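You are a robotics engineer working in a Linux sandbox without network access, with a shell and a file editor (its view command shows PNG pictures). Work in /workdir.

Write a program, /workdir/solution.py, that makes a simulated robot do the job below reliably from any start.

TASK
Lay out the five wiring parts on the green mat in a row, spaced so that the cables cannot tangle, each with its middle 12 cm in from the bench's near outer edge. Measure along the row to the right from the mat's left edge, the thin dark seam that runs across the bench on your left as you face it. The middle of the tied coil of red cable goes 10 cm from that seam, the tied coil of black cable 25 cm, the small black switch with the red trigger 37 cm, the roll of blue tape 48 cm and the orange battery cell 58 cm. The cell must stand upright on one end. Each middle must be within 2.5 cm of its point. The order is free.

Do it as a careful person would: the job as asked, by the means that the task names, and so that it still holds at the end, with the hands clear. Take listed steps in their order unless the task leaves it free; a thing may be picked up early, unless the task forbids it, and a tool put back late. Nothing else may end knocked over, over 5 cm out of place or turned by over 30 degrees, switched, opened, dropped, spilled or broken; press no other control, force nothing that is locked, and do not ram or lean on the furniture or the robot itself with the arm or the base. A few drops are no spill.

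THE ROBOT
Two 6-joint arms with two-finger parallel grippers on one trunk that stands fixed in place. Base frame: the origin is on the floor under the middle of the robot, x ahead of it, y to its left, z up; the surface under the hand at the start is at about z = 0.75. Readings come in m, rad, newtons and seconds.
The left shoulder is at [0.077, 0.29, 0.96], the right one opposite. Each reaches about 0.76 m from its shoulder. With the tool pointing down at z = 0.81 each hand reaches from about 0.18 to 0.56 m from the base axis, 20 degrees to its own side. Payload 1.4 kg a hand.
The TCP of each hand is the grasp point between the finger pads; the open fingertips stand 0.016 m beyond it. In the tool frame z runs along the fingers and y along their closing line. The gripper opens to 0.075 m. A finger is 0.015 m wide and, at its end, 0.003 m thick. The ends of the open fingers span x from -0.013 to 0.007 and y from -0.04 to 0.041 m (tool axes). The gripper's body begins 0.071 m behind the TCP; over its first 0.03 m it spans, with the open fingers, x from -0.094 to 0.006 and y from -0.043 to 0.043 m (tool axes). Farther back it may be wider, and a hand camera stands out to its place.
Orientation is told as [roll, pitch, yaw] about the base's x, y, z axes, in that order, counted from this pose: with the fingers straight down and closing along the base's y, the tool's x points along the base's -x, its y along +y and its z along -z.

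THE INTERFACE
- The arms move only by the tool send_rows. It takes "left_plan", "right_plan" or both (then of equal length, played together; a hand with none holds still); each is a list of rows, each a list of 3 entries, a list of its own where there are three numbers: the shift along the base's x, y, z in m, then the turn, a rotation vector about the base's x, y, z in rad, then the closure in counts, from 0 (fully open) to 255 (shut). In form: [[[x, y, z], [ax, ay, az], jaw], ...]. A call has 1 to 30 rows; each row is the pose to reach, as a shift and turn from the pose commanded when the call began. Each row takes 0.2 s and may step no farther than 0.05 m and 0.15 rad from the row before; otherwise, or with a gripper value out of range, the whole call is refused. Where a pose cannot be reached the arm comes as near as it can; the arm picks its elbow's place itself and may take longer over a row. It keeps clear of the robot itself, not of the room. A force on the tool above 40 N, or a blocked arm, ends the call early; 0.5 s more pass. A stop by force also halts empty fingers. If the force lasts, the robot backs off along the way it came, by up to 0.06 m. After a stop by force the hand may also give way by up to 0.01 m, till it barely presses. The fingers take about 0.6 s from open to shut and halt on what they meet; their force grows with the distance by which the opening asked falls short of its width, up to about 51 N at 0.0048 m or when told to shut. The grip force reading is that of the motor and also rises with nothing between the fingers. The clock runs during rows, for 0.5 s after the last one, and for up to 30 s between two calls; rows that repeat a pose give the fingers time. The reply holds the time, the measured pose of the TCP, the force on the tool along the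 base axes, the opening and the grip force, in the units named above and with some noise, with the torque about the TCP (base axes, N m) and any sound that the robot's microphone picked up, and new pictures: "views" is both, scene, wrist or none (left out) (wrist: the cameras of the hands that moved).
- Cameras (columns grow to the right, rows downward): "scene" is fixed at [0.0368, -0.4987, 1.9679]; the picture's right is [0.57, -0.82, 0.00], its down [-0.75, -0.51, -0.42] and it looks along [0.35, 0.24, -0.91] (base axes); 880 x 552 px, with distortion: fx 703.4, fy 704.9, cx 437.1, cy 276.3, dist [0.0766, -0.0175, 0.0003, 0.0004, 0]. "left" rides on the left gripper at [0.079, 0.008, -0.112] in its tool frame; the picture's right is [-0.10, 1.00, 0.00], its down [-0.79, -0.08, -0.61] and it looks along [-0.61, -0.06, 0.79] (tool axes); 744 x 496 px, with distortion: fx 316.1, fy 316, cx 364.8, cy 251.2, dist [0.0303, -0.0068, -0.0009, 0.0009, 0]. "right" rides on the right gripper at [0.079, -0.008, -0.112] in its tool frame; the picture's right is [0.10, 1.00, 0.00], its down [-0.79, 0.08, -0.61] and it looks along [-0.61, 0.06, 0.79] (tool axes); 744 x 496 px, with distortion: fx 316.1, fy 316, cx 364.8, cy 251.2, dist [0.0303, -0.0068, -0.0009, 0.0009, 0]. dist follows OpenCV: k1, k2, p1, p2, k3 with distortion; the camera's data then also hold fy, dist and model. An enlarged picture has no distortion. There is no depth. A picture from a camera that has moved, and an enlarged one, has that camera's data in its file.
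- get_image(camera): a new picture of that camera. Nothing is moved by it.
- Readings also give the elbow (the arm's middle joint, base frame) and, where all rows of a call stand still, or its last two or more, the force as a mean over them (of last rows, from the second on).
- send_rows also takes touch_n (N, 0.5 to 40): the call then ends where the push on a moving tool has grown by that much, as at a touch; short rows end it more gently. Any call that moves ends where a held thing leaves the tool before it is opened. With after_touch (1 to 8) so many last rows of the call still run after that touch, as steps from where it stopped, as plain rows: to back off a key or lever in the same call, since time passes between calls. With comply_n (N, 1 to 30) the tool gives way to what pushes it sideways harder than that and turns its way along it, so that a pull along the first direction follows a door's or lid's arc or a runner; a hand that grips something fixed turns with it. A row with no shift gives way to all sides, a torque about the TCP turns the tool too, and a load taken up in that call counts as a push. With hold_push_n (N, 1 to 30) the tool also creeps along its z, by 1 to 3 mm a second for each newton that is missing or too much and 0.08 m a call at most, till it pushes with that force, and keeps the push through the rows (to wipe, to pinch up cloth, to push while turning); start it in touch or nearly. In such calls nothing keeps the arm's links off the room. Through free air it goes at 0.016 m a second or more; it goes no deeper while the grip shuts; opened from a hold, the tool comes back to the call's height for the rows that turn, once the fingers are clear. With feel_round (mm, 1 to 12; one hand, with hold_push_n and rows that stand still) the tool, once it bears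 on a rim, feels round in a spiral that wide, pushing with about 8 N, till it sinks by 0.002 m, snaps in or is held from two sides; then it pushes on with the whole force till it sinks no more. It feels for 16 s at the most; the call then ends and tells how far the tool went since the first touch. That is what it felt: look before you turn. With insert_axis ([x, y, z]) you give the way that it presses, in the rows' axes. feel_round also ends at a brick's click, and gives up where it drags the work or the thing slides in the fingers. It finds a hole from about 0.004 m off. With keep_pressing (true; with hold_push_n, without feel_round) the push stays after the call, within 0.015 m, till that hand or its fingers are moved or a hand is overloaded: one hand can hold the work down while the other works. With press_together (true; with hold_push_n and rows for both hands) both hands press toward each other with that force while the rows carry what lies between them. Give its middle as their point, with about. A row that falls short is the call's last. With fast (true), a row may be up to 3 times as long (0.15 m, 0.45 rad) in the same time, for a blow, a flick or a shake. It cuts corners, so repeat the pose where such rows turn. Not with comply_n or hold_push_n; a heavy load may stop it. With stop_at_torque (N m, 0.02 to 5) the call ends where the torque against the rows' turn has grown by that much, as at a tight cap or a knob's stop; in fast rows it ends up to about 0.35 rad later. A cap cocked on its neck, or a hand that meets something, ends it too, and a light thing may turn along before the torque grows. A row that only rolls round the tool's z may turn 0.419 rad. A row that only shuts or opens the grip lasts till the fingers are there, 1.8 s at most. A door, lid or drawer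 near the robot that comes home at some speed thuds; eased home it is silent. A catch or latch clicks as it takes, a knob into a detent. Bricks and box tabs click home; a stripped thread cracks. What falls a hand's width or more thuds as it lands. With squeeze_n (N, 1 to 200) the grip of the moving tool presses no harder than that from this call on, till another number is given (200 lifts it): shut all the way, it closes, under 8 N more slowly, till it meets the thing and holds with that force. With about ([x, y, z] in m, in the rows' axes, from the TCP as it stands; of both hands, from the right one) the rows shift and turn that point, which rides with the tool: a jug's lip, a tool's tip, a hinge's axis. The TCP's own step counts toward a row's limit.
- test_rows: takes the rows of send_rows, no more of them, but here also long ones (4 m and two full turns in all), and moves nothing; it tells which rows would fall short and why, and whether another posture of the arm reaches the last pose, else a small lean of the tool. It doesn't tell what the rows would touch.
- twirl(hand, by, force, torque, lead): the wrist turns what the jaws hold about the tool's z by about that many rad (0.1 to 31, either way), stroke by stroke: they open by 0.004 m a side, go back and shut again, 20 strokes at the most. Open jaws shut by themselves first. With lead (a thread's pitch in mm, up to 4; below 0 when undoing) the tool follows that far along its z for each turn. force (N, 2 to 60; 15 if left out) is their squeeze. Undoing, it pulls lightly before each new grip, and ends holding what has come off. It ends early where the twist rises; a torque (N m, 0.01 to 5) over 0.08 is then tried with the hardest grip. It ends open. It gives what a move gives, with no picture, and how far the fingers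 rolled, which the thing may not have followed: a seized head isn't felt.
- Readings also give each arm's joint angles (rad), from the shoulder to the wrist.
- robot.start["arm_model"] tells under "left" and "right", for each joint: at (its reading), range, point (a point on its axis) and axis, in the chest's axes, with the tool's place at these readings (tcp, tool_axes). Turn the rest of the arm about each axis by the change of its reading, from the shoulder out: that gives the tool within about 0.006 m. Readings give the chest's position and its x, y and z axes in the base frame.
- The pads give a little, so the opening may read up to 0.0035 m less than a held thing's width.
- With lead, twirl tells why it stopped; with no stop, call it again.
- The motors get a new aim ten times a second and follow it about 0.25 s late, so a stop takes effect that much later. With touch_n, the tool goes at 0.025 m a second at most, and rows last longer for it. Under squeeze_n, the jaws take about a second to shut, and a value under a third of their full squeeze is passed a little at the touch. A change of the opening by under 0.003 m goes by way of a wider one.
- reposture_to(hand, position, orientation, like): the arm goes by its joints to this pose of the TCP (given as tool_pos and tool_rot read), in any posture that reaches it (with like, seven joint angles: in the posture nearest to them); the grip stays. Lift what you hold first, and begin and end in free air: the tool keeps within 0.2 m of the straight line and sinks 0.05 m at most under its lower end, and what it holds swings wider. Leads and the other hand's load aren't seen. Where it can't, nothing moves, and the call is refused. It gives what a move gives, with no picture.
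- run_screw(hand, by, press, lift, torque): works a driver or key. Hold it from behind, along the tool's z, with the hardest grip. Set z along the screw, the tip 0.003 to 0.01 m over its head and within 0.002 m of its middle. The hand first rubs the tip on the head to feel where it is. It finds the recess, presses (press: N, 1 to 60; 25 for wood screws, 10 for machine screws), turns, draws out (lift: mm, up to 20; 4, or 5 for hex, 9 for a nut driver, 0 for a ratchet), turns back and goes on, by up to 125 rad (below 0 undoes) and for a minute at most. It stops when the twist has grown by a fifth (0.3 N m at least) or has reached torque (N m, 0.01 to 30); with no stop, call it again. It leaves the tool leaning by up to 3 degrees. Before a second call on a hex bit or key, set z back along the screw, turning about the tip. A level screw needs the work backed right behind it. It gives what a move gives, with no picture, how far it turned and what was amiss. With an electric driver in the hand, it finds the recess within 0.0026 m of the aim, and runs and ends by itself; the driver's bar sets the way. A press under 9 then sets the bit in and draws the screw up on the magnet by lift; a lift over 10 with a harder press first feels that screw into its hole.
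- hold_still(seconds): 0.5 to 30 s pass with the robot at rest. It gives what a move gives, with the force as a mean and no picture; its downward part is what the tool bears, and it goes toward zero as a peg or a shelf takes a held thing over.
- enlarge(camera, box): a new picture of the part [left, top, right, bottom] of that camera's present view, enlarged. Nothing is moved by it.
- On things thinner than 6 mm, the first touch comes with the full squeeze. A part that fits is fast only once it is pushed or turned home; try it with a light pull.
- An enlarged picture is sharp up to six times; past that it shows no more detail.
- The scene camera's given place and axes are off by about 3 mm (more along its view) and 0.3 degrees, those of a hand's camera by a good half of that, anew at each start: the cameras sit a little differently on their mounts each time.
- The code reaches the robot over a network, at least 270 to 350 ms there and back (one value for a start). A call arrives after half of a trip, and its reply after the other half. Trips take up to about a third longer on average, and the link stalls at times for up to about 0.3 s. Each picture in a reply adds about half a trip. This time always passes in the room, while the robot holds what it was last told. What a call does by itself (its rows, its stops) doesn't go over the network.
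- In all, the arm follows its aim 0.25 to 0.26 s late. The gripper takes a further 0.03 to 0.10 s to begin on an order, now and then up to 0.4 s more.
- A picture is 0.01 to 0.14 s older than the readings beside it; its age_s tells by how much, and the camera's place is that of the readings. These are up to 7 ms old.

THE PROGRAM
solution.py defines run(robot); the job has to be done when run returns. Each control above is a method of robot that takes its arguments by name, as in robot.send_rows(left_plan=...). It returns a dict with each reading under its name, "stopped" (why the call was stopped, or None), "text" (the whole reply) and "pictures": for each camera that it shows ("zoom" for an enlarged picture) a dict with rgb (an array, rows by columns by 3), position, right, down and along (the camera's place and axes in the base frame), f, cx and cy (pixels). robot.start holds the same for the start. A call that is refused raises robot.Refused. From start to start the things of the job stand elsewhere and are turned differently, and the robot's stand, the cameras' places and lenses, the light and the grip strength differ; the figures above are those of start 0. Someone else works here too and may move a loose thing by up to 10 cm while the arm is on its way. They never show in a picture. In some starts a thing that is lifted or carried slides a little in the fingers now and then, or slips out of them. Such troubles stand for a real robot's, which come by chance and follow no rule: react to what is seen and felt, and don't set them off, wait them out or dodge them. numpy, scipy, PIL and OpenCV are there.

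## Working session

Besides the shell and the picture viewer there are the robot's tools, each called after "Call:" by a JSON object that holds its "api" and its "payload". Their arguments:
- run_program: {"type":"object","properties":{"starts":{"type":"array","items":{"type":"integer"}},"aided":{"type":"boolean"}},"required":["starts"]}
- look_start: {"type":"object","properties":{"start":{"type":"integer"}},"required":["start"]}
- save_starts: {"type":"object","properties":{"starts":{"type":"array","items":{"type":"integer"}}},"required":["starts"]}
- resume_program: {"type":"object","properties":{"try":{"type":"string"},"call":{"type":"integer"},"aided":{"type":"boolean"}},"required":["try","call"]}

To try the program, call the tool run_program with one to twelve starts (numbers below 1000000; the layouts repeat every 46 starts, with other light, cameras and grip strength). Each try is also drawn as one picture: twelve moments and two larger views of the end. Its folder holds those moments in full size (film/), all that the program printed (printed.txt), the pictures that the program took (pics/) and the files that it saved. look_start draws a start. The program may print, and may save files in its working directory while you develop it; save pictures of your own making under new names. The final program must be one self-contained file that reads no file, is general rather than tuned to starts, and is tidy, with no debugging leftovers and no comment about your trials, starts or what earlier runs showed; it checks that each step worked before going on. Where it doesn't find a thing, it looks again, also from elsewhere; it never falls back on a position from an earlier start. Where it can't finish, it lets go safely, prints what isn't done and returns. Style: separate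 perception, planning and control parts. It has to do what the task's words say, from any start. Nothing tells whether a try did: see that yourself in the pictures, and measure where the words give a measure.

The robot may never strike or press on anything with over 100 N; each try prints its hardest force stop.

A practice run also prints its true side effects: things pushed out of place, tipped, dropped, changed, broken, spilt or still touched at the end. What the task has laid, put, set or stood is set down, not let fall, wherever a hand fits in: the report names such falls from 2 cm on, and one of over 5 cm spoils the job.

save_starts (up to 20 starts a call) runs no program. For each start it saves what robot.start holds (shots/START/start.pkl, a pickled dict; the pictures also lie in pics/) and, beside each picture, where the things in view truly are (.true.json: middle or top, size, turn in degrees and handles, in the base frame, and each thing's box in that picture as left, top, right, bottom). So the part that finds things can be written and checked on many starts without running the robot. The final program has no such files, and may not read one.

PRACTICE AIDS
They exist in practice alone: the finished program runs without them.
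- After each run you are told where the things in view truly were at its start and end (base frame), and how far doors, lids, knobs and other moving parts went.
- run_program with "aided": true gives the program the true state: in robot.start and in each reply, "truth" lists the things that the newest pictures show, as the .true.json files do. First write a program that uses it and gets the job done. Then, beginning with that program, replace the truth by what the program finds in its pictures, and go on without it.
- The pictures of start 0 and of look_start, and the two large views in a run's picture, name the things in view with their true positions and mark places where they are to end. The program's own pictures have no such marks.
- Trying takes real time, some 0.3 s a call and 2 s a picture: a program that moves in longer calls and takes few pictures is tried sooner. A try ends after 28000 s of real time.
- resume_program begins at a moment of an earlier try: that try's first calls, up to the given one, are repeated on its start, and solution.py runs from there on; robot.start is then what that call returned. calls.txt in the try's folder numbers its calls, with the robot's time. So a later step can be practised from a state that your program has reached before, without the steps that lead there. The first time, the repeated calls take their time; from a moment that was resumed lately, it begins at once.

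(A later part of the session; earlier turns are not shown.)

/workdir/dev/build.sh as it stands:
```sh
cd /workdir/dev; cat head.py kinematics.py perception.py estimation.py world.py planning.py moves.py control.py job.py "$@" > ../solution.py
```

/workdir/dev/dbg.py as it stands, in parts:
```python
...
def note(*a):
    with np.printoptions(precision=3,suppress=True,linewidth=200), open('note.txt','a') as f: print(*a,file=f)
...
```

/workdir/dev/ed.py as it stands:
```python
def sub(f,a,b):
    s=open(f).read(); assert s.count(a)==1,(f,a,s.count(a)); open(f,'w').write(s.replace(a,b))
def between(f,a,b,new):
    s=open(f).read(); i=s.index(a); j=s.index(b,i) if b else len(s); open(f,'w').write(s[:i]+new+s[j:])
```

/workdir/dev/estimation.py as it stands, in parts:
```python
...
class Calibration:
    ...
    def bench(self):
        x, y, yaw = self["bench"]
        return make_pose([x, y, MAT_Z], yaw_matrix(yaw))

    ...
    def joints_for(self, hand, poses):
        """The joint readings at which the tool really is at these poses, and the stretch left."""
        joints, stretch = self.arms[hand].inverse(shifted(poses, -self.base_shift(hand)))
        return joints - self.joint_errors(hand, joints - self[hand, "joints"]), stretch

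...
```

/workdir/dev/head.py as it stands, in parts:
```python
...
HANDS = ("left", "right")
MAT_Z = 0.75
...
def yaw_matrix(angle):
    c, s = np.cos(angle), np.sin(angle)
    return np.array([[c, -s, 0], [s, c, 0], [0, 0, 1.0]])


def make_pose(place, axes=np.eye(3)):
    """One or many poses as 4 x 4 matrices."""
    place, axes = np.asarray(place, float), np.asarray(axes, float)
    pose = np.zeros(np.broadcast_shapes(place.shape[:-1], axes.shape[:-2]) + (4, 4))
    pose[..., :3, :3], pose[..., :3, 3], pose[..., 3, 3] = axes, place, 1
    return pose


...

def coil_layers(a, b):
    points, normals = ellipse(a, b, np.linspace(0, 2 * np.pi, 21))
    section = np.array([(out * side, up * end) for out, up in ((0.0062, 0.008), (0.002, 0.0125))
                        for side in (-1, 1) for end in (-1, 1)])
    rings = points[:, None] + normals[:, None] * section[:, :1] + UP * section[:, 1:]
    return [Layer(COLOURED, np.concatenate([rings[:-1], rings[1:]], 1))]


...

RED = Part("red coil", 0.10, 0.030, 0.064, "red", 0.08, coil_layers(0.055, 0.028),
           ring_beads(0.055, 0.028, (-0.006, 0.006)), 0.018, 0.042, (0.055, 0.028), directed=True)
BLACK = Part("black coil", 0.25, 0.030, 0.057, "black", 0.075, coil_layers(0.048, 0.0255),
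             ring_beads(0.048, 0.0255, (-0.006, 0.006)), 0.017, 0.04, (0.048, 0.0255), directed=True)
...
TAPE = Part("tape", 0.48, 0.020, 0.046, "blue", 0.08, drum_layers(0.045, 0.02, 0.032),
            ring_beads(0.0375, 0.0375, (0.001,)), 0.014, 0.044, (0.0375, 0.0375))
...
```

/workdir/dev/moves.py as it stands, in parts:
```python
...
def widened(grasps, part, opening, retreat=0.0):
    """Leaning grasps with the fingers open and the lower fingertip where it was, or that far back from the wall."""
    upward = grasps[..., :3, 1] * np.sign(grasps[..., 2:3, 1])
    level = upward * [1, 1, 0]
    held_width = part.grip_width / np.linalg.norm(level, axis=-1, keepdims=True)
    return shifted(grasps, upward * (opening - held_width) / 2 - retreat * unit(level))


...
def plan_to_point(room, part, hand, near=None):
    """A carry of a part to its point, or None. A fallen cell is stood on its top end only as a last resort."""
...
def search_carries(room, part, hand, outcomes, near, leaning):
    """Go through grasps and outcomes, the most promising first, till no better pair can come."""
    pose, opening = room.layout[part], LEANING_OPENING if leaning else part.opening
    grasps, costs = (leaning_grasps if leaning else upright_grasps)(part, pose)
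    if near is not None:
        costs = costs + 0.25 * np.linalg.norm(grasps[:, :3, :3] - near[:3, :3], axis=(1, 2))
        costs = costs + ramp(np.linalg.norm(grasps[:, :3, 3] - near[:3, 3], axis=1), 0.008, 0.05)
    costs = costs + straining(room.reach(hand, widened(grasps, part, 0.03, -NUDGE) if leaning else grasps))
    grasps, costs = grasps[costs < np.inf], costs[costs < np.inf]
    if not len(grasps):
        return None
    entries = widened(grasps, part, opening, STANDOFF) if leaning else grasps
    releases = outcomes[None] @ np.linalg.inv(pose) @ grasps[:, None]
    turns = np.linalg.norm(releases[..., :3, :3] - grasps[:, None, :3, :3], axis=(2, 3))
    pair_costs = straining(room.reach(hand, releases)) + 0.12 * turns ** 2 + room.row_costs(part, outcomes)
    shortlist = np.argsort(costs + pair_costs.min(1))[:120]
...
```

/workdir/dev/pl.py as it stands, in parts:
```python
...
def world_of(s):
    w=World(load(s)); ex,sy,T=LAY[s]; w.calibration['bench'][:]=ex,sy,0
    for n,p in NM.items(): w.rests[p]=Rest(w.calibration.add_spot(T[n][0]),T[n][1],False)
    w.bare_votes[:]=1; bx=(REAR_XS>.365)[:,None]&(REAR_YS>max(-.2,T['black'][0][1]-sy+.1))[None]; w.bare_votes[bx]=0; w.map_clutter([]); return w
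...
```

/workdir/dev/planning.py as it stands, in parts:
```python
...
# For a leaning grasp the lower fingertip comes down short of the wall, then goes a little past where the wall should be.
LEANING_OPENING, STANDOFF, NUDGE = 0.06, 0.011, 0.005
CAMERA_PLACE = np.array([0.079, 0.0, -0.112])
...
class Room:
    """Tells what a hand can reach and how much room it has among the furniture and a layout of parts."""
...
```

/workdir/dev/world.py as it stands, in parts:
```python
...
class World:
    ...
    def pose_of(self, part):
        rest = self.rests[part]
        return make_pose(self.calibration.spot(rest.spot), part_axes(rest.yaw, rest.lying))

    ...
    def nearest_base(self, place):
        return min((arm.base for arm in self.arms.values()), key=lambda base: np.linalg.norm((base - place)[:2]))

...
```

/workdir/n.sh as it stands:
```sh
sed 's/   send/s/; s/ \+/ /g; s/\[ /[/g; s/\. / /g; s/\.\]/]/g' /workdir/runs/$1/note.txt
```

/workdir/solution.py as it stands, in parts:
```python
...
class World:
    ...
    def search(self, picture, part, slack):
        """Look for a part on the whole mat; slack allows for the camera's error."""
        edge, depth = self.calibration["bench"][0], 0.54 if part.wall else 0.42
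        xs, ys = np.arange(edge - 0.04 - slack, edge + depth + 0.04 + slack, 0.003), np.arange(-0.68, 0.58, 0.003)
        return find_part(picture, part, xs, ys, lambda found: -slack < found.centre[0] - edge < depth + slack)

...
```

```bash
cd /workdir/dev; python3 - <<'E'
from ed import sub
sub('head.py','''def coil_layers(a, b):
''','''def coil_layers(a, b, sunk):
    """A coil's outline. Its lit top looks pale and its image on the glossy mat dark, so it seems a little sunk."""
''')
sub('head.py','''UP * section[:, 1:]
''','''UP * (section[:, 1:] - sunk)
''')
sub('head.py','coil_layers(0.055, 0.028)','coil_layers(0.055, 0.028, 0.001)')
sub('head.py','coil_layers(0.048, 0.0255)','coil_layers(0.048, 0.0255, 0.003)')
sub('planning.py','0.06, 0.011, 0.005','0.06, 0.011, 0.011')
sub('moves.py','widened(grasps, part, 0.03, -NUDGE) if','widened(grasps, part, 0.03, -NUDGE / 2) if')
E
cat pl.py; cat > t34.py <<'E'
from pl import *
for s in (7,16,0):
  w=world_of(s); b=w.calibration.bench
  print('start',s,b[:2,3])
  for part in (BLACK,TAPE):
    for y in (-0.1,0.0,0.05,0.1):
      o=[]
      for x in np.arange(0.70,0.83,0.01):
        lay={part:make_pose([x,y,MAT_Z+part.height/2],yaw_matrix(np.pi/2))}
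        ms=[m for h in HANDS if (m:=plan_to_point(Room(w,lay),part,h))]
        if not ms: break
        m=min(ms,key=lambda m:m.cost)
        o.append('%.2f:%d/%d'%(x,abs(np.degrees(np.arcsin(m.grasp[2,1]))),1000*w.calibration.joints_for(m.hand,m.grasp)[1]))
      print(' ',part.name[:5],y,*o)
E
python3 t34.py; python3 - <<'E'
import json,glob,numpy as np
import pickle
from pl import *
for s in range(20):
    w=world_of(s); e=w.calibration.bench[:2,3]
    print(s,e.round(2),*['%s %s d%.3f'%(p.name[:3],w.pose_of(p)[:2,3].round(3),np.linalg.norm((w.pose_of(p)[:3,3]-w.nearest_base(w.pose_of(p)[:3,3]))[:2])) for p in (BLACK,TAPE)])
E
```

```text
import pickle,sys,time
exec(''.join(open(f+'.py').read() for f in('head','kinematics','perception','estimation','world','planning','moves')))
from geo import load
np.set_printoptions(precision=3,suppress=True,linewidth=170)
LAY=pickle.load(open('lay.pkl','rb')); NM=dict(red=RED,black=BLACK,switch=SWITCH,tape=TAPE,cell=CELL)
def world_of(s):
    w=World(load(s)); ex,sy,T=LAY[s]; w.calibration['bench'][:]=ex,sy,0
    for n,p in NM.items(): w.rests[p]=Rest(w.calibration.add_spot(T[n][0]),T[n][1],False)
    w.bare_votes[:]=1; bx=(REAR_XS>.365)[:,None]&(REAR_YS>max(-.2,T['black'][0][1]-sy+.1))[None]; w.bare_votes[bx]=0; w.map_clutter([]); return w
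def desc(m):
    z=m.grasp[:3,2]; return '%s c%.1f tilt%.0f lift%.0f'%(m.hand[0],m.cost,np.degrees(np.arccos(min(-z[2],1))),(m.way[0][2,3]-m.grasp[2,3])*1000)
if __name__=='__main__':
  for s in range(20):
    w=world_of(s); room=Room(w,w.layout()); t=time.time(); out=[]
    for p in PARTS:
        ms=[m for m in (plan_carry(room,p,h,w.point_of(p)) for h in HANDS) if m]
        out.append(p.name[:3]+':'+(desc(min(ms,key=lambda m:m.cost)) if ms else '-'))
    print(s,' | '.join(out),'%.1fs'%(time.time()-t))
start 7 [0.3   0.315]
  black -0.1 0.70:29/31 0.71:34/35 0.72:35/33 0.73:38/29 0.74:39/26 0.75:44/26 0.76:46/22 0.77:48/18 0.78:50/14 0.79:50/13
  black 0.0 0.70:38/26 0.71:39/23 0.72:43/25 0.73:46/21 0.74:47/17 0.75:49/12
  black 0.05 0.70:34/31 0.71:35/28 0.72:39/31 0.73:41/28 0.74:46/24 0.75:48/20 0.76:50/16 0.77:50/11
  black 0.1 0.70:36/43 0.71:38/41 0.72:42/45 0.73:43/31 0.74:46/28 0.75:47/24 0.76:49/20 0.77:49/11
  tape -0.1 0.70:0/33 0.71:32/34 0.72:34/37 0.73:38/37 0.74:39/34 0.75:39/28 0.76:37/24 0.77:39/20
  tape 0.0 0.70:38/35 0.71:39/32 0.72:39/24 0.73:39/15
  tape 0.05 0.70:29/30 0.71:32/27 0.72:34/25 0.73:38/28 0.74:39/25 0.75:39/20
  tape 0.1 0.70:32/44 0.71:36/39 0.72:38/37 0.73:39/35 0.74:39/26 0.75:39/30 0.76:39/29
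start 16 [0.35  0.365]
  black -0.1 0.70:29/31 0.71:34/36 0.72:35/33 0.73:38/30 0.74:39/26 0.75:44/26 0.76:46/22 0.77:48/19 0.78:50/14 0.79:50/13
  black 0.0 0.70:38/26 0.71:39/23 0.72:43/25 0.73:46/21 0.74:47/17 0.75:49/12
  black 0.05 0.70:34/31 0.71:35/28 0.72:39/32 0.73:41/28 0.74:43/24 0.75:46/20 0.76:47/16 0.77:49/12
  black 0.1 0.70:31/38 0.71:34/35 0.72:35/32 0.73:38/29 0.74:42/29 0.75:44/26 0.76:46/22 0.77:48/18 0.78:50/14 0.79:50/12
  tape -0.1 0.70:0/33 0.71:31/40 0.72:34/38 0.73:38/37 0.74:39/34 0.75:39/28 0.76:37/24 0.77:39/19
  tape 0.0 0.70:38/35 0.71:39/33 0.72:39/24 0.73:39/16
  tape 0.05 0.70:29/30 0.71:32/28 0.72:34/25 0.73:38/28 0.74:39/25 0.75:39/16
  tape 0.1 0.70:0/33 0.71:32/34 0.72:35/40 0.73:38/37 0.74:39/34 0.75:39/25 0.76:37/23 0.77:39/19
start 0 [0.25  0.365]
  black -0.1 0.70:29/31 0.71:34/35 0.72:35/32 0.73:38/29 0.74:42/29 0.75:43/28
  black 0.0 0.70:38/26 0.71:39/23 0.72:43/25 0.73:46/21 0.74:47/17 0.75:49/12
  black 0.05 0.70:34/31 0.71:38/27 0.72:40/24 0.73:44/28 0.74:46/24 0.75:48/21
  black 0.1 0.70:34/35 0.71:36/33 0.72:38/31 0.73:40/29 0.74:42/26 0.75:43/25
  tape -0.1 0.70:0/33 0.71:32/34 0.72:35/40 0.73:38/37 0.74:39/34
  tape 0.0 0.70:38/35 0.71:39/32 0.72:39/24 0.73:39/15
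  tape 0.05 0.70:29/30 0.71:32/27 0.72:34/25 0.73:38/28 0.74:39/25
  tape 0.1 0.70:0/33 0.71:0/23 0.72:36/37 0.73:39/35 0.74:39/26
0 [0.25 0.36] bla [ 0.579 -0.013] d0.593 tap [ 0.462 -0.143] d0.432
1 [0.3  0.31] bla [0.726 0.107] d0.693 tap [ 0.697 -0.181] d0.648
2 [0.3  0.26] bla [ 0.62  -0.059] d0.610 tap [ 0.578 -0.281] d0.518
3 [0.25 0.46] bla [0.697 0.1  ] d0.668 tap [ 0.642 -0.146] d0.602
4 [0.25 0.26] bla [0.689 0.111] d0.657 tap [ 0.641 -0.158] d0.598
5 [0.25 0.31] bla [0.688 0.126] d0.652 tap [ 0.583 -0.179] d0.537
6 [0.25 0.26] bla [0.6   0.065] d0.589 tap [ 0.507 -0.24 ] d0.451
7 [0.3  0.31] bla [0.746 0.045] d0.732 tap [ 0.587 -0.007] d0.603
8 [0.3  0.31] bla [0.665 0.073] d0.646 tap [ 0.668 -0.166] d0.623
9 [0.3  0.31] bla [0.685 0.046] d0.675 tap [ 0.664 -0.213] d0.610
10 [0.3  0.31] bla [ 0.683 -0.054] d0.670 tap [ 0.63  -0.248] d0.572
11 [0.3  0.31] bla [0.702 0.   ] d0.708 tap [ 0.571 -0.324] d0.511
12 [0.3  0.31] bla [0.689 0.015] d0.691 tap [ 0.643 -0.174] d0.596
13 [0.25 0.36] bla [0.676 0.106] d0.646 tap [ 0.512 -0.108] d0.491
14 [0.25 0.31] bla [0.531 0.041] d0.537 tap [ 0.553 -0.156] d0.513
15 [0.25 0.26] bla [0.707 0.034] d0.700 tap [ 0.634 -0.155] d0.592
16 [0.35 0.36] bla [0.758 0.126] d0.719 tap [ 0.702 -0.115] d0.668
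17 [0.35 0.31] bla [ 0.553 -0.081] d0.539 tap [ 0.757 -0.215] d0.702
18 [0.25 0.26] bla [0.624 0.025] d0.627 tap [ 0.604 -0.231] d0.548
19 [0.25 0.36] bla [0.58  0.055] d0.575 tap [ 0.613 -0.158] d0.571
```

```bash
cd /workdir; for s in 12 63; do echo == $s; sh n.sh 022_start$s | grep -B8 -A7 'DESCEND False' | cut -c1-175; done; echo == 12 slip;  sh n.sh 022_start12 | grep -B6 -A12 'CARRY False' | cut -c1-150; echo == 62 tape; sh n.sh 022_start62 | grep -A26 'APPROACHED tape.*LEAN' | cut -c1-150 | head -30
```

```text
== 12
s r 13 d [-199 -310 163] err [0.1 1.9 -0.5] deg 0.4 at [0.201 -0.498 1 ] F [-1.1, 1.8, -3.0] w 0.0749 0.0 
s l 21 d [459 -477 -167] err [0.6 -2 7.7] deg 0.7 at [0.659 0.026 0.832] F [-13.6, 4.8, 1.2] w 0.0749 0.1 
 look left bla[685 16]e[-4 1] #25
APPROACHED black coil left LEAN cost 2.8 tilt 33 lean -32 lift 25 grasp [0.652 0.032 0.773] to [0.419 0.065]
s l 4 d [-2 6 -15] err [-5.3 1.6 -16.4] deg 2.0 at [0.652 0.032 0.8 ] F [-2.5, 0.1, -1.1] w 0.0601 0.0 
s l 3 d [6 -1 17] err [-1.9 1.2 -6.9] deg 0.5 at [0.655 0.031 0.81 ] F [0.5, 0.0, -2.4] w 0.0601 0.3 
s l 5 d [2 -1 -27] err [6.5 -2.5 26.7] deg 2.5 at [0.664 0.029 0.809] F [6.5, -3.0, -0.2] w 0.0601 0.0 touch_n 
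s l 1 d [0 0 27] err [-9 2.3 -29 ] deg 2.8 at [0.655 0.032 0.808] F [5.7, -1.6, -3.8] w 0.0601 0.0 
DESCEND False [3.8 0.2 34.9]
s l 2 d [0 0 0] err [3.6 -0.5 9.8] deg 0.9 at [0.659 0.031 0.818] F [1.3, 0.0, -1.5] w 0.04 0.0 
s l 4 d [-0 0 33] err [1.2 0.4 -4.6] deg 0.0 at [0.66 0.031 0.846] F [1.6, -1.6, -1.6] w 0.04 0.1 
s l 3 d [-26 0 14] err [1.7 2.3 4.2] deg 0.3 at [0.636 0.033 0.865] F [10.8, -3.1, -0.3] w 0.0749 0.1 
 look left bla[685 16]e[-4 1] #26
PERFORMED black coil miss 0.271
CHOSE black coil left LEAN cost 2.8 tilt 33 lean -32 lift 25 grasp [0.651 0.03 0.773] to [0.419 0.065] 0.2s
s l 5 d [21 -3 -31] err [0.9 -3.4 16.3] deg 2.1 at [0.658 0.027 0.849] F [-11.6, 4.3, 0.2] w 0.0749 0.1 
== 63
PERFORMED cell miss 0.006
CHOSE black coil right cost 1.4 tilt 20 lean 0 lift 25 grasp [0.528 -0.084 0.771] to [0.472 0.063] 3.5s
s r 25 d [52 186 -27] err [-0.1 -3.6 -2.5] deg 1.6 at [0.528 -0.088 0.829] F [9.8, 4.0, -0.8] w 0.0749 0.0 
 look right red[477 208]e[1 1] bla[541 -96]e[2 1] #18
APPROACHED black coil right cost 1.7 tilt 20 lean 0 lift 25 grasp [0.516 -0.088 0.771] to [0.472 0.063]
s r 4 d [-12 0 -24] err [0.7 0 0.5] deg 0.5 at [0.517 -0.088 0.804] F [1.2, -0.5, -1.4] w 0.0421 0.0 
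s r 6 d [-1 0 -33] err [1.2 1.5 23.1] deg 1.2 at [0.517 -0.086 0.794] F [4.5, 0.5, 7.8] w 0.04 0.1 touch_n 
s r 4 d [-1 -1 -23] err [-2.7 -0.3 23.3] deg 0.5 at [0.514 -0.087 0.795] F [-6.5, -2.8, 1.3] w 0.04 0.0 touch_n STOP 4 (right hand): F changed by as much as was asked; the com
DESCEND False [-2.4 0.7 24 ]
s r 2 d [0 0 0] err [2.4 2 1.7] deg 0.6 at [0.515 -0.085 0.796] F [-5.6, -2.6, 0.7] w 0.04 0.1 
s r 5 d [-0 -0 60] err [-1.5 -0.2 -14.1] deg 1.2 at [0.514 -0.086 0.842] F [-0.9, -0.2, -2.6] w 0.04 0.0 
s r 1 d [1 1 14] err [0.4 -0.2 1.8] deg 0.3 at [0.516 -0.085 0.858] F [5.3, 2.7, -1.3] w 0.04 0.0 
s r 1 d [-1 0 -3] err [0.9 0.4 1.4] deg 0.4 at [0.516 -0.084 0.857] F [-0.5, -1.4, -0.6] w 0.0749 0.0 
 look right red[477 209]e[1 2] bla[518 -121]e[0 0] #19
PERFORMED black coil miss 0.190
CHOSE black coil right cost 1.4 tilt 20 lean 0 lift 25 grasp [0.492 -0.124 0.771] to [0.472 0.063] 1.7s
== 12 slip
s r 1 d [-2 0 -5] err [0.2 -0.4 0.4] deg 0.2 at [0.458 -0.296 0.77 ] F [-0.4, 0.9, 1.8] w 0.072 0.1 touch_n 
DESCEND True [-0.8 -0.2 0 ]
s r 2 d [0 0 0] err [-1.6 -0.8 -3.6] deg 0.2 at [0.457 -0.296 0.767] F [-0.1, 0.9, -0.1] w 0.0414 24.4 squeeze_n 
s r 4 d [0 -0 25] err [-5.9 -0.4 -10.6] deg 1.6 at [0.451 -0.298 0.781] F [-2.9, -0.5, -2.7] w 0.0414 24.6 
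s r 1 d [6 1 11] err [-0.4 1.1 -0.2] deg 0.3 at [0.458 -0.295 0.792] F [-3.4, -0.7, -2.9] w 0.0414 24.1 
s r 10 d [-45 238 1] err [53.3 -66.3 10 ] deg 5.3 at [0.468 -0.124 0.802] F [-8.5, -4.4, -0.8] w 0.0115 0.0 STOP 9 (right hand): the held thing left t
CARRY False
s r 2 d [0 0 0] err [2 -1.3 0.7] deg 0.3 at [0.469 -0.125 0.802] F [3.4, 1.6, 0.0] w 0.072 0.0 
s r 6 d [-0 -0 60] err [-1.9 -0.8 -7.5] deg 1.0 at [0.468 -0.126 0.856] F [1.8, 0.4, -2.5] w 0.072 0.1 
s r 1 d [1 1 7] err [0.3 -0.1 -0.6] deg 0.2 at [0.469 -0.125 0.861] F [0.5, 0.7, -1.0] w 0.0749 0.0 
 look right #15
s r 3 d [-16 -5 45] err [-0.1 2 4.6] deg 0.8 at [0.454 -0.128 0.911] F [2.4, 1.2, -1.3] w 0.0749 0.0 
 look right bla[686 16]e[-3 1] swi[493 -218]e[1 -2] #16
FIND switch True
PERFORMED switch miss 0.179
CHOSE red coil left cost 1.0 tilt 20 lean -0 lift 25 grasp [0.536 0.093 0.771] to [0.418 0.215] 2.2s
s r 14 d [-254 -374 87] err [5.5 -3 4.2] deg 1.0 at [0.205 -0.503 1.004] F [2.9, -4.6, 3.0] w 0.0749 0.1 
s l 20 d [331 -412 -158] err [0.3 0.4 6.1] deg 0.8 at [0.537 0.095 0.838] F [-9.4, 3.0, -0.5] w 0.0749 0.2 
 look left red[564 89]e[-1 0] bla[686 16]e[-3 1] swi[493 -218]e[1 -2] #17
== 62 tape
APPROACHED tape right LEAN cost 3.9 tilt 28 lean -28 lift 25 grasp [0.663 -0.137 0.771] to [0.469 -0.115]
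s r 4 d [-4 3 -34] err [3 1.5 9.4] deg 1.1 at [0.673 -0.131 0.823] F [0.1, -0.3, 2.1] w 0.06 0.1 
s r 1 d [-3 -2 -9] err [-1.5 0.9 -3 ] deg 0.7 at [0.669 -0.133 0.812] F [-5.2, -2.8, 2.0] w 0.06 0.0 
s r 5 d [2 -0 -30] err [0.8 0.6 0.1] deg 0.3 at [0.671 -0.132 0.782] F [0.0, 0.0, 1.5] w 0.06 0.1 touch_n 
s r 3 d [13 7 -0] err [-1.6 -1.8 -1.4] deg 0.3 at [0.683 -0.127 0.779] F [-5.5, -1.1, 1.9] w 0.06 0.3 
s r 4 d [-12 -6 -0] err [3.1 1.2 -7.3] deg 0.6 at [0.673 -0.132 0.772] F [14.4, 4.4, -1.4] w 0.0236 0.1 
s r 1 d [-2 -2 -0] err [1.4 1 -0 ] deg 0.3 at [0.672 -0.132 0.772] F [13.8, 5.1, -2.0] w 0.0236 0.3 touch_n 
s r 7 d [0 0 0] err [0.2 0.9 -2.7] deg 0.2 at [0.672 -0.131 0.769] F [0.3, 0.4, 3.8] w 0.0236 0.7 hold_push_n insert_axis 
DESCEND True [9.1 6.3 -1.6]
s r 2 d [0 0 0] err [1.4 1.1 2.6] deg 0.5 at [0.674 -0.131 0.772] F [7.7, 2.9, 3.3] w 0.0188 23.9 squeeze_n 
s r 4 d [-11 -6 25] err [-0.2 0 -20.2] deg 0.6 at [0.663 -0.136 0.777] F [7.0, 2.7, -0.7] w 0.0152 24.5 
s r 3 d [0 -1 20] err [-12.4 -3.2 -14.5] deg 3.2 at [0.651 -0.141 0.783] F [11.3, 4.4, -2.8] w 0.0152 25.6 
s r 3 d [12 4 15] err [-0.9 0.3 -0.1] deg 0.4 at [0.662 -0.136 0.796] F [5.4, 1.5, -1.5] w 0.0152 25.5 
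s r 9 d [-232 -1 -2] err [2.8 -1.7 7.2] deg 0.5 at [0.433 -0.138 0.805] F [4.1, 0.6, -3.4] w 0.0152 25.9 
s r 6 d [0 0 -33] err [2.3 2.2 7.9] deg 1.1 at [0.435 -0.136 0.78 ] F [0.0, -0.4, 3.0] w 0.0152 25.7 touch_n 
s r 7 d [0 0 0] err [1.7 0.1 -2.3] deg 0.6 at [0.437 -0.136 0.778] F [-1.8, -1.1, 5.7] w 0.0152 25.5 hold_push_n insert_axis 
CARRY True
s r 2 d [0 0 0] err [0.6 0 0.6] deg 0.1 at [0.438 -0.136 0.778] F [-0.9, 0.3, 1.0] w 0.044 0.1 
s r 6 d [-0 -0 60] err [-3.3 -2.3 -12.6] deg 0.8 at [0.435 -0.139 0.825] F [-1.2, -0.9, -2.6] w 0.044 0.1 
s r 1 d [3 3 13] err [1.4 0 1.7] deg 0.1 at [0.44 -0.136 0.841] F [0.6, 0.0, -2.4] w 0.044 0.1 
s r 1 d [-1 -1 -2] err [0 0.3 1.8] deg 0.4 at [0.438 -0.137 0.84 ] F [0.3, -0.6, -1.8] w 0.075 0.1 
 look right bla[755 128]e[-3 2] swi[473 7]e[1 4] tap[480 -107]e[0 2] cel[474 -210]e[1 0] #21
PERFORMED tape miss 0.014
CHOSE tape right cost 1.4 tilt 10 lean -0 lift 25 grasp [0.511 -0.129 0.771] to [0.469 -0.114] 0.2s
s r 10 d [74 9 -10] err [1.2 3 6.9] deg 1.3 at [0.512 -0.125 0.837] F [-11.9, -3.9, -0.9] w 0.075 0.0 
 look right tap[479 -108]e[-1 1] #22
APPROACHED tape right cost 1.4 tilt 10 lean -0 lift 25 grasp [0.51 -0.13 0.771] to [0.469 -0.115]
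```

```bash
cd /workdir/dev; sh build.sh dbg.py; python3 -c "exec(open('../solution.py').read()); print('ok')"; cat > /workdir/dev/chk.py <<'E'
import sys,pickle,glob,re,os,numpy as np
for d in sorted(glob.glob(f'/workdir/runs/{sys.argv[1]}_start*')):
    L=open(d+'/note.txt').read().split('\n')
    out=[]
    for l in L:
        if l.startswith('APPROACHED') and 'LEAN' in l: out.append('~'+re.search(r'lean (-?\d+)',l).group(1))
        elif l.startswith('PERFORMED'): out.append(l.split()[1][:3]+':%d'%(float(l.split()[-1])*1000 if 'inf' not in l else -1))
        elif re.match('FIND|DESCEND False|CARRY False|APPROACHED None',l): out.append('['+' '.join(l.split()[:2])+']')
        elif 'limit at' in l: out.append('[40N]')
        elif 'held thing' in l: out.append('[slip]')
        elif l.startswith('views') and l!='views 14': out.append(l)
    print(os.path.basename(d),*out)
E
python3 chk.py 022
```

```text
ok
022_start12 [slip] [CARRY False] [FIND switch] swi:179 red:8 cel:8 swi:5 tap:2 ~-32 [DESCEND False] bla:271 ~-32 bla:6
022_start14 swi:7 red:4 cel:7 bla:4 tap:5
022_start15 red:7 swi:4 cel:6 tap:1 ~-40 bla:16 bla:10
022_start18 swi:4 tap:5 cel:2 red:7 ~-22 bla:6
022_start50 swi:5 red:5 cel:5 tap:2 ~-26 bla:6
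022_start53 red:9 cel:4 swi:8 [CARRY False] tap:261 ~-44 [CARRY False] bla:330 tap:2 ~-48 [CARRY False] bla:343 ~-48 [CARRY False] bla:353 [APPROACHED None] bla:361
022_start62 swi:11 red:3 cel:7 ~-28 tap:14 tap:10 ~-44 bla:13 bla:5
022_start63 red:8 cel:6 [DESCEND False] bla:190 bla:2 swi:7 ~30 tap:16 tap:8
```

Call:
{"api": "run_program", "payload": {"starts": [53,99,145,108,57,61,47,58], "aided": true}}

```text
start 53: the program ran to its end; ended at 316 s after 152 calls; force stops 0; side effects: none; picture: runs/023_start53/film.png
truly, at the start (base frame, m): trigger switch middle [0.368, -0.141, 0.759], turned 13.0 degrees; yellow line second back mat top [0.55, -0.266, 0.75], turned 90.0 degrees; lithium cell middle [0.364, -0.081, 0.782], turned -91.0 degrees; tied cable hank middle [0.511, 0.279, 0.765], turned 90.0 degrees; tied cable hank middle [0.746, 0.045, 0.765], turned 90.0 degrees; masking tape middle [0.587, -0.007, 0.76], turned 29.0 degrees; switch trigger middle [0.399, -0.131, 0.759], slid to -0.0 (shut 0.0, open 0.007)
truly, at the end (base frame, m): trigger switch middle [0.42, -0.053, 0.759], turned 14.0 degrees; yellow line second back mat top [0.55, -0.266, 0.75], turned 90.0 degrees; lithium cell middle [0.424, -0.26, 0.782], turned -91.0 degrees; tied cable hank middle [0.42, 0.21, 0.765], turned 87.0 degrees; tied cable hank middle [0.422, 0.059, 0.765], turned 40.0 degrees; masking tape middle [0.418, -0.167, 0.76], turned 33.0 degrees; green harness wire middle [0.435, 0.504, 0.752]; green harness wire middle [0.561, 0.415, 0.752]
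truly, parts that move: switch trigger slides from 0 (shut) to 7 (open) mm: -0 at the start, -0 to -0 on the way, -0 at the end
All five parts are at their points.

start 99: the program ran to its end; ended at 278 s after 138 calls; force stops 0; side effects: none; picture: runs/023_start99/film.png
truly, at the start (base frame, m): trigger switch middle [0.368, -0.141, 0.759], turned 13.0 degrees; yellow line second back mat top [0.55, -0.266, 0.75], turned 90.0 degrees; lithium cell middle [0.364, -0.081, 0.782], turned -91.0 degrees; tied cable hank middle [0.511, 0.279, 0.765], turned 90.0 degrees; tied cable hank middle [0.746, 0.045, 0.765], turned 90.0 degrees; masking tape middle [0.587, -0.007, 0.76], turned 29.0 degrees; switch trigger middle [0.399, -0.131, 0.759], slid to -0.0 (shut 0.0, open 0.007)
truly, at the end (base frame, m): trigger switch middle [0.425, -0.052, 0.759], turned -2.0 degrees; yellow line second back mat top [0.55, -0.266, 0.75], turned 90.0 degrees; lithium cell middle [0.425, -0.264, 0.782], turned -94.0 degrees; tied cable hank middle [0.425, 0.208, 0.765], turned 86.0 degrees; tied cable hank middle [0.419, 0.061, 0.765], turned 40.0 degrees; masking tape middle [0.419, -0.166, 0.76], turned 33.0 degrees; green harness wire middle [0.435, 0.504, 0.752]
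truly, parts that move: switch trigger slides from 0 (shut) to 7 (open) mm: -0 at the start, -0 to -0 on the way, -0 at the end
All five parts are at their points.

start 145: the program ran to its end; ended at 318 s after 146 calls; force stops 0; side effects: none; picture: runs/023_start145/film.png
truly, at the start (base frame, m): trigger switch middle [0.368, -0.141, 0.759], turned 13.0 degrees; yellow line second back mat top [0.55, -0.266, 0.75], turned 90.0 degrees; lithium cell middle [0.364, -0.081, 0.782], turned -91.0 degrees; tied cable hank middle [0.511, 0.279, 0.765], turned 90.0 degrees; tied cable hank middle [0.746, 0.045, 0.765], turned 90.0 degrees; masking tape middle [0.587, -0.007, 0.76], turned 29.0 degrees; switch trigger middle [0.399, -0.13, 0.759], slid to -0.0 (shut 0.0, open 0.007); green harness wire middle [0.561, 0.415, 0.752]; controller board middle [0.69, 0.279, 0.795], turned 95.0 degrees
truly, at the end (base frame, m): trigger switch middle [0.425, -0.055, 0.759], turned 16.0 degrees; yellow line second back mat top [0.55, -0.266, 0.75], turned 90.0 degrees; lithium cell middle [0.426, -0.26, 0.782], turned -91.0 degrees; tied cable hank middle [0.422, 0.212, 0.765], turned 86.0 degrees; tied cable hank middle [0.802, 0.024, 0.765], turned 70.0 degrees; masking tape middle [0.419, -0.168, 0.76], turned 30.0 degrees; green harness wire middle [0.435, 0.505, 0.752]
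truly, parts that move: switch trigger slides from 0 (shut) to 7 (open) mm: -0 at the start, -0 to -0 on the way, -0 at the end
Not done: black coil.

start 108: the program ran to its end; ended at 303 s after 156 calls; force stops 0; side effects: none; picture: runs/023_start108/film.png
truly, at the start (base frame, m): trigger switch middle [0.528, -0.042, 0.759], turned 172.0 degrees; yellow line second back mat top [0.6, -0.216, 0.75], turned 90.0 degrees; lithium cell middle [0.585, 0.098, 0.782], turned 95.0 degrees; tied cable hank middle [0.589, 0.348, 0.765], turned 90.0 degrees; tied cable hank middle [0.758, 0.126, 0.765], turned 90.0 degrees; masking tape middle [0.702, -0.115, 0.76], turned -125.0 degrees; switch trigger middle [0.495, -0.04, 0.759], slid to -0.0 (shut 0.0, open 0.007); green harness wire middle [0.485, 0.554, 0.752]; green harness wire middle [0.611, 0.465, 0.752]
truly, at the end (base frame, m): trigger switch middle [0.472, 0.005, 0.759], turned 150.0 degrees; yellow line second back mat top [0.6, -0.216, 0.75], turned 90.0 degrees; lithium cell middle [0.469, -0.214, 0.782], turned 94.0 degrees; tied cable hank middle [0.469, 0.265, 0.765], turned 93.0 degrees; tied cable hank middle [0.478, 0.113, 0.765], turned 45.0 degrees; masking tape middle [0.479, -0.109, 0.76], turned -124.0 degrees; green harness wire middle [0.485, 0.554, 0.752]
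truly, parts that move: switch trigger slides from 0 (shut) to 7 (open) mm: -0 at the start, -0 to -0 on the way, -0 at the end
All five parts are at their points.

start 57: the program ran to its end; ended at 250 s after 128 calls; force stops 0; side effects: none; picture: runs/023_start57/film.png
truly, at the start (base frame, m): trigger switch middle [0.433, -0.412, 0.759], turned 153.0 degrees; yellow line second back mat top [0.55, -0.266, 0.75], turned 90.0 degrees; lithium cell middle [0.322, -0.079, 0.782], turned 115.0 degrees; tied cable hank middle [0.478, 0.165, 0.765], turned 90.0 degrees; tied cable hank middle [0.702, 0.0, 0.765], turned 90.0 degrees; masking tape middle [0.571, -0.324, 0.76], turned 92.0 degrees; switch trigger middle [0.402, -0.4, 0.759], slid to -0.0 (shut 0.0, open 0.007)
truly, at the end (base frame, m): trigger switch middle [0.419, -0.055, 0.759], turned 164.0 degrees; yellow line second back mat top [0.55, -0.266, 0.75], turned 90.0 degrees; lithium cell middle [0.425, -0.264, 0.782], turned 115.0 degrees; tied cable hank middle [0.424, 0.208, 0.765], turned 78.0 degrees; tied cable hank middle [0.423, 0.065, 0.765], turned 114.0 degrees; masking tape middle [0.424, -0.167, 0.76], turned 92.0 degrees; green harness wire middle [0.435, 0.504, 0.752]; green harness wire middle [0.561, 0.415, 0.752]; green harness wire middle [0.576, 0.569, 0.752]
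truly, parts that move: switch trigger slides from 0 (shut) to 7 (open) mm: -0 at the start, -0 to -0 on the way, -0 at the end
All five parts are at their points.

start 61: the program ran to its end; ended at 315 s after 159 calls; force stops 0; side effects: none; picture: runs/023_start61/film.png
truly, at the start (base frame, m): trigger switch middle [0.298, -0.276, 0.759], turned 101.0 degrees; yellow line second back mat top [0.5, -0.316, 0.75], turned 90.0 degrees; lithium cell middle [0.431, -0.134, 0.782], turned -143.0 degrees; tied cable hank middle [0.497, 0.172, 0.765], turned 90.0 degrees; tied cable hank middle [0.707, 0.034, 0.765], turned 90.0 degrees; masking tape middle [0.634, -0.155, 0.76], turned 7.0 degrees; switch trigger middle [0.289, -0.244, 0.759], slid to -0.0 (shut 0.0, open 0.007)
truly, at the end (base frame, m): trigger switch middle [0.374, -0.106, 0.759], turned 147.0 degrees; yellow line second back mat top [0.5, -0.316, 0.75], turned 90.0 degrees; lithium cell middle [0.373, -0.318, 0.782], turned -143.0 degrees; tied cable hank middle [0.371, 0.161, 0.765], turned 88.0 degrees; tied cable hank middle [0.371, 0.012, 0.765], turned 39.0 degrees; masking tape middle [0.372, -0.217, 0.76], turned 2.0 degrees; green harness wire middle [0.526, 0.519, 0.752]; green harness wire middle [0.511, 0.365, 0.752]
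truly, parts that move: switch trigger slides from 0 (shut) to 7 (open) mm: -0 at the start, -0 to -0 on the way, -0 at the end
All five parts are at their points.

start 47: the program ran to its end; ended at 326 s after 159 calls; force stops 0; side effects: none; picture: runs/023_start47/film.png
truly, at the start (base frame, m): trigger switch middle [0.384, -0.369, 0.759], turned 48.0 degrees; yellow line second back mat top [0.55, -0.266, 0.75], turned 90.0 degrees; lithium cell middle [0.356, 0.125, 0.782], turned 65.0 degrees; tied cable hank middle [0.512, 0.234, 0.765], turned 90.0 degrees; tied cable hank middle [0.726, 0.107, 0.765], turned 90.0 degrees; masking tape middle [0.697, -0.181, 0.76], turned -56.0 degrees; switch trigger middle [0.404, -0.342, 0.759], slid to -0.0 (shut 0.0, open 0.007)
truly, at the end (base frame, m): trigger switch middle [0.426, -0.057, 0.759], turned 28.0 degrees; yellow line second back mat top [0.55, -0.266, 0.75], turned 90.0 degrees; lithium cell middle [0.423, -0.263, 0.782], turned 68.0 degrees; tied cable hank middle [0.424, 0.211, 0.765], turned 88.0 degrees; tied cable hank middle [0.421, 0.059, 0.765], turned 47.0 degrees; masking tape middle [0.434, -0.165, 0.76], turned -51.0 degrees; green harness wire middle [0.435, 0.504, 0.752]; green harness wire middle [0.561, 0.415, 0.752]
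truly, parts that move: switch trigger slides from 0 (shut) to 7 (open) mm: -0 at the start, -0 to -0 on the way, -0 at the end
All five parts are at their points.

start 58: the program ran to its end; ended at 254 s after 124 calls; force stops 0; side effects: none; picture: runs/023_start58/film.png
truly, at the start (base frame, m): trigger switch middle [0.461, -0.293, 0.759], turned -133.0 degrees; yellow line second back mat top [0.55, -0.266, 0.75], turned 90.0 degrees; lithium cell middle [0.407, -0.172, 0.782], turned 63.0 degrees; tied cable hank middle [0.565, 0.089, 0.765], turned 90.0 degrees; tied cable hank middle [0.689, 0.015, 0.765], turned 90.0 degrees; masking tape middle [0.643, -0.174, 0.76], turned 69.0 degrees; switch trigger middle [0.441, -0.319, 0.759], slid to -0.0 (shut 0.0, open 0.007)
truly, at the end (base frame, m): trigger switch middle [0.426, -0.055, 0.759], turned -149.0 degrees; yellow line second back mat top [0.55, -0.266, 0.75], turned 90.0 degrees; lithium cell middle [0.425, -0.263, 0.782], turned 64.0 degrees; tied cable hank middle [0.42, 0.212, 0.765], turned 87.0 degrees; tied cable hank middle [0.427, 0.058, 0.765], turned 80.0 degrees; masking tape middle [0.425, -0.166, 0.76], turned 58.0 degrees; green harness wire middle [0.435, 0.504, 0.752]; green harness wire middle [0.561, 0.415, 0.752]
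truly, parts that move: switch trigger slides from 0 (shut) to 7 (open) mm: -0 at the start, -0 to -0 on the way, -0 at the end
All five parts are at their points.
```

```bash
cd /workdir; python3 dev/chk.py 023; sh n.sh 023_start145 | awk '/CHOSE black/{f=1} f' | cut -c1-170 | head -64; sh n.sh 023_start145 | head -3
```

```text
023_start108 [CARRY False] swi:168 red:1 swi:11 cel:1 ~-30 tap:13 ~-44 bla:18 bla:7
023_start145 red:5 cel:7 swi:7 tap:1 ~-44 [CARRY False] bla:355 ~50 [DESCEND False] bla:356 ~50 [CARRY False] bla:375
023_start47 swi:7 red:4 cel:2 ~-36 bla:15 bla:8 [CARRY False] tap:303 ~-32 tap:13
023_start53 red:5 cel:5 swi:2 tap:1 ~-44 bla:12 bla:5
023_start57 swi:4 red:5 cel:6 tap:4 ~36 bla:4
023_start58 swi:8 red:3 cel:7 tap:6 ~-32 [slip] bla:9
023_start61 red:3 swi:7 cel:3 [CARRY False] tap:320 ~-38 bla:14 bla:3 tap:2
023_start99 red:10 cel:4 swi:8 tap:1 ~-42 bla:21 bla:5
CHOSE black coil left LEAN cost 4.1 tilt 41 lean -40 lift 25 grasp [0.697 0.054 0.773] to [0.418 0.061] 0.1s
s l 23 d [317 241 3] err [-4.3 -3 10.1] deg 0.6 at [0.697 0.051 0.846] F [-15.0, 6.3, 0.8] w 0.0749 0.0 
 look left bla[740 46]e[-6 1] #22
APPROACHED black coil left LEAN cost 4.0 tilt 45 lean -44 lift 25 grasp [0.704 0.048 0.774] to [0.418 0.061]
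s l 4 d [10 -3 -26] err [1.4 0.1 1.1] deg 0.3 at [0.708 0.048 0.821] F [-13.0, 4.8, 3.1] w 0.0601 0.0 
s l 6 d [-1 -0 -35] err [3.1 -0.3 1.9] deg 0.6 at [0.709 0.048 0.787] F [5.5, -1.6, 0.8] w 0.0601 0.0 touch_n 
s l 1 d [-3 0 -0] err [-0.7 0.8 -6.7] deg 0.4 at [0.706 0.049 0.781] F [3.0, -1.9, 0.1] w 0.0601 0.1 touch_n 
s l 4 d [21 -0 6] err [-1.8 -1.9 4.7] deg 0.1 at [0.726 0.046 0.791] F [-8.0, 2.2, 2.0] w 0.0601 0.1 
s l 3 d [-7 2 -0] err [-1.3 2.7 -15.8] deg 0.7 at [0.717 0.052 0.776] F [16.6, -6.3, -3.8] w 0.032 0.0 
s l 1 d [1 -4 -0] err [-0.8 1.9 0.7] deg 0.5 at [0.717 0.049 0.777] F [-0.3, -0.1, -0.6] w 0.032 0.0 touch_n 
s l 7 d [0 0 0] err [3.4 -2.2 1.2] deg 1.0 at [0.72 0.047 0.778] F [-9.5, 3.0, 3.8] w 0.032 0.1 hold_push_n insert_axis 
DESCEND True [16.3 -0.6 3.9]
s l 2 d [0 0 0] err [2.8 -1.2 -1.9] deg 0.9 at [0.723 0.047 0.776] F [1.0, 0.4, 1.2] w 0.0 38.2 squeeze_n 
CARRY False
s l 2 d [0 0 0] err [-1.1 1.1 -2.4] deg 0.3 at [0.722 0.047 0.773] F [2.0, -0.4, 1.0] w 0.0402 0.1 
s l 4 d [-0 0 33] err [-4.1 1 -20.2] deg 1.4 at [0.717 0.048 0.786] F [8.3, -3.0, -2.0] w 0.0402 0.1 
s l 3 d [4 -1 20] err [-0.3 0.7 -0.8] deg 0.5 at [0.721 0.049 0.804] F [7.5, -2.7, -1.9] w 0.0402 0.0 
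s l 3 d [-25 -1 28] err [1.8 2.5 1.8] deg 0.2 at [0.698 0.049 0.835] F [-1.1, 1.1, -0.8] w 0.0749 0.0 
 look left bla[772 40]e[-8 -2] #23
PERFORMED black coil miss 0.355
CHOSE black coil left LEAN cost 6.3 tilt 51 lean 50 lift 25 grasp [0.751 0.089 0.774] to [0.418 0.061] 0.1s
s l 30 d [-64 44 0] err [2.4 -0.3 18.5] deg 1.1 at [0.636 0.094 0.856] F [-3.8, 1.6, 2.2] w 0.0749 0.0 
s l 5 d [116 -5 3] err [-2.3 -4 -1.2] deg 0.4 at [0.751 0.084 0.855] F [-15.0, 4.8, 1.1] w 0.0749 0.0 
 look left bla[775 42]e[-5 0] #24
APPROACHED black coil left LEAN cost 6.0 tilt 50 lean 50 lift 25 grasp [0.743 0.086 0.773] to [0.418 0.063]
s l 5 d [-8 1 -38] err [2 1.8 0.7] deg 0.6 at [0.745 0.088 0.821] F [-12.8, 4.5, 0.2] w 0.0601 0.1 
s l 1 d [-2 -2 -0] err [-1.1 2.1 -9.6] deg 0.6 at [0.741 0.088 0.811] F [14.4, -3.9, -2.1] w 0.0601 0.1 
s l 1 d [2 -2 9] err [-3 -0.7 -8.8] deg 1.0 at [0.74 0.086 0.811] F [-4.8, 2.2, -1.4] w 0.0601 0.0 
s l 1 d [3 1 9] err [-0.3 -0.9 -2.6] deg 0.3 at [0.742 0.086 0.815] F [10.5, -2.8, -2.6] w 0.0601 0.0 
s l 5 d [1 0 -29] err [2.4 -0.9 32.2] deg 0.9 at [0.746 0.086 0.819] F [5.3, -2.0, -0.4] w 0.0601 0.0 touch_n STOP 4 (left hand): F changed by as much as was asked; the c
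DESCEND False [2.9 -0.9 45.7]
s l 2 d [0 0 0] err [1.3 -0.3 0.2] deg 0.7 at [0.747 0.084 0.819] F [-0.4, 1.1, -0.1] w 0.0402 0.1 
s l 4 d [-0 0 33] err [-3.4 2 -20.4] deg 1.5 at [0.744 0.086 0.832] F [-0.2, -0.3, -2.5] w 0.0402 0.1 
s l 3 d [3 -2 20] err [0.6 -0.5 1.5] deg 0.3 at [0.748 0.085 0.853] F [5.0, -1.0, -2.8] w 0.0402 0.1 
s l 4 d [-50 -1 25] err [1.4 -0.3 6.4] deg 0.7 at [0.698 0.084 0.885] F [10.4, -3.2, -1.5] w 0.0749 0.0 
 look left bla[773 42]e[-7 0] #25
PERFORMED black coil miss 0.356
CHOSE black coil left LEAN cost 6.2 tilt 51 lean 50 lift 25 grasp [0.745 0.087 0.774] to [0.418 0.063] 0.1s
s l 6 d [46 3 -47] err [-0 -3 18] deg 1.7 at [0.745 0.083 0.855] F [-16.5, 5.2, 2.1] w 0.0749 0.1 
 look left bla[773 42]e[-7 0] #26
APPROACHED black coil left LEAN cost 6.3 tilt 51 lean 50 lift 25 grasp [0.747 0.089 0.774] to [0.418 0.063]
s l 4 d [3 5 -35] err [-1.1 -0.1 -3 ] deg 0.4 at [0.746 0.09 0.817] F [-8.2, 2.3, 1.8] w 0.0601 0.0 
s l 5 d [1 -1 -30] err [0.3 0.7 1.7] deg 0.3 at [0.748 0.089 0.791] F [-13.8, 4.6, 2.4] w 0.0601 0.0 touch_n 
s l 1 d [-0 -0 -3] err [2.6 -0.7 2.4] deg 0.9 at [0.749 0.088 0.789] F [7.1, -2.5, 0.0] w 0.0601 0.1 touch_n 
s l 3 d [7 -10 -1] err [0.5 3.7 -1.4] deg 0.3 at [0.758 0.081 0.786] F [-6.8, 2.1, 3.2] w 0.0601 0.1 
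s l 1 d [0 -1 -0] err [-2.9 0.4 -10.4] deg 0.7 at [0.755 0.08 0.776] F [5.3, -1.4, -3.5] w 0.0339 0.2 
s l 1 d [3 -0 0] err [-0.3 -1 4.7] deg 0.2 at [0.758 0.08 0.78 ] F [-4.4, 1.4, 1.7] w 0.0339 0.3 touch_n 
s l 1 d [0 0 -3] err [-0.2 -0.4 2.7] deg 0.1 at [0.757 0.08 0.78 ] F [-5.5, 1.7, 3.7] w 0.0339 0.8 touch_n 
s l 1 d [0 0 3] err [0.4 0.5 -2.6] deg 0.2 at [0.758 0.08 0.78 ] F [-2.6, 0.4, 1.7] w 0.0339 0.7 
s l 7 d [0 0 0] err [0.4 1.2 -9.5] deg 0.3 at [0.758 0.081 0.771] F [-2.9, 1.3, 3.8] w 0.0339 0.1 hold_push_n insert_axis 
DESCEND True [10.9 -7.5 -3.6]
s l 2 d [0 0 0] err [-2.3 -0.6 -12.7] deg 0.6 at [0.755 0.081 0.758] F [4.6, -0.9, -2.3] w 0.0 24.3 squeeze_n 
CARRY False
s l 2 d [0 0 0] err [8.3 -4.3 15.2] deg 3.6 at [0.764 0.077 0.773] F [2.0, -0.2, -0.3] w 0.0398 0.0 
s l 4 d [-0 -0 33] err [-8.5 1.9 -23.6] deg 4.4 at [0.756 0.079 0.783] F [1.8, -0.2, -3.0] w 0.0402 0.1 
s l 3 d [8 -2 23] err [-3 2 -4.7] deg 1.1 at [0.761 0.078 0.801] F [-0.2, -0.9, -1.8] w 0.0402 0.1 
s l 3 d [-21 -2 32] err [3.8 1.8 5.5] deg 0.8 at [0.743 0.079 0.839] F [10.0, -3.4, -0.8] w 0.0749 0.0 
 look left bla[791 27]e[-11 3] #27
PERFORMED black coil miss 0.375
CHOSE None 15.5s
s l 20 d [-345 140 96] err [2.8 -4.4 9.1] deg 1.3 at [0.4 0.212 0.949] F [6.7, -2.9, 1.3] w 0.0749 0.0 
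 look left red[419 213]e[-3 1] bla[804 36]e[2 12] swi[424 -57]e[-1 -2] tap[419 -171]e[0 -3] #28
s l 11 d [-202 291 51] err [-0.9 3.7 3.5] deg 0.9 at [0.199 0.504 1.003] F [2.1, 1.9, 1.2] w 0.0749 0.0 
s r 10 d [197 226 -49] err [-1.5 -2.3 -0.1] deg 0.4 at [0.402 -0.267 0.957] F [-4.7, -1.4, -1.1] w 0.0725 0.0 
s r 12 d [-104 -365 29] err [3.7 -2.3 -2 ] deg 0.1 at [0.204 -0.502 0.998] F [4.8, -3.8, 2.2] w 0.0749 0.1 
s l 12 d [101 382 13] err [-2.3 -2.1 0.9] deg 0.3 at [0.411 0.499 0.984] F [-5.6, -4.1, -3.0] w 0.0749 0.0 
s l 7 d [23 -3 -41] err [1.9 2.2 4.2] deg 0.9 at [0.436 0.499 0.948] F [2.2, 1.1, 2.7] w 0.0749 0.2 
```

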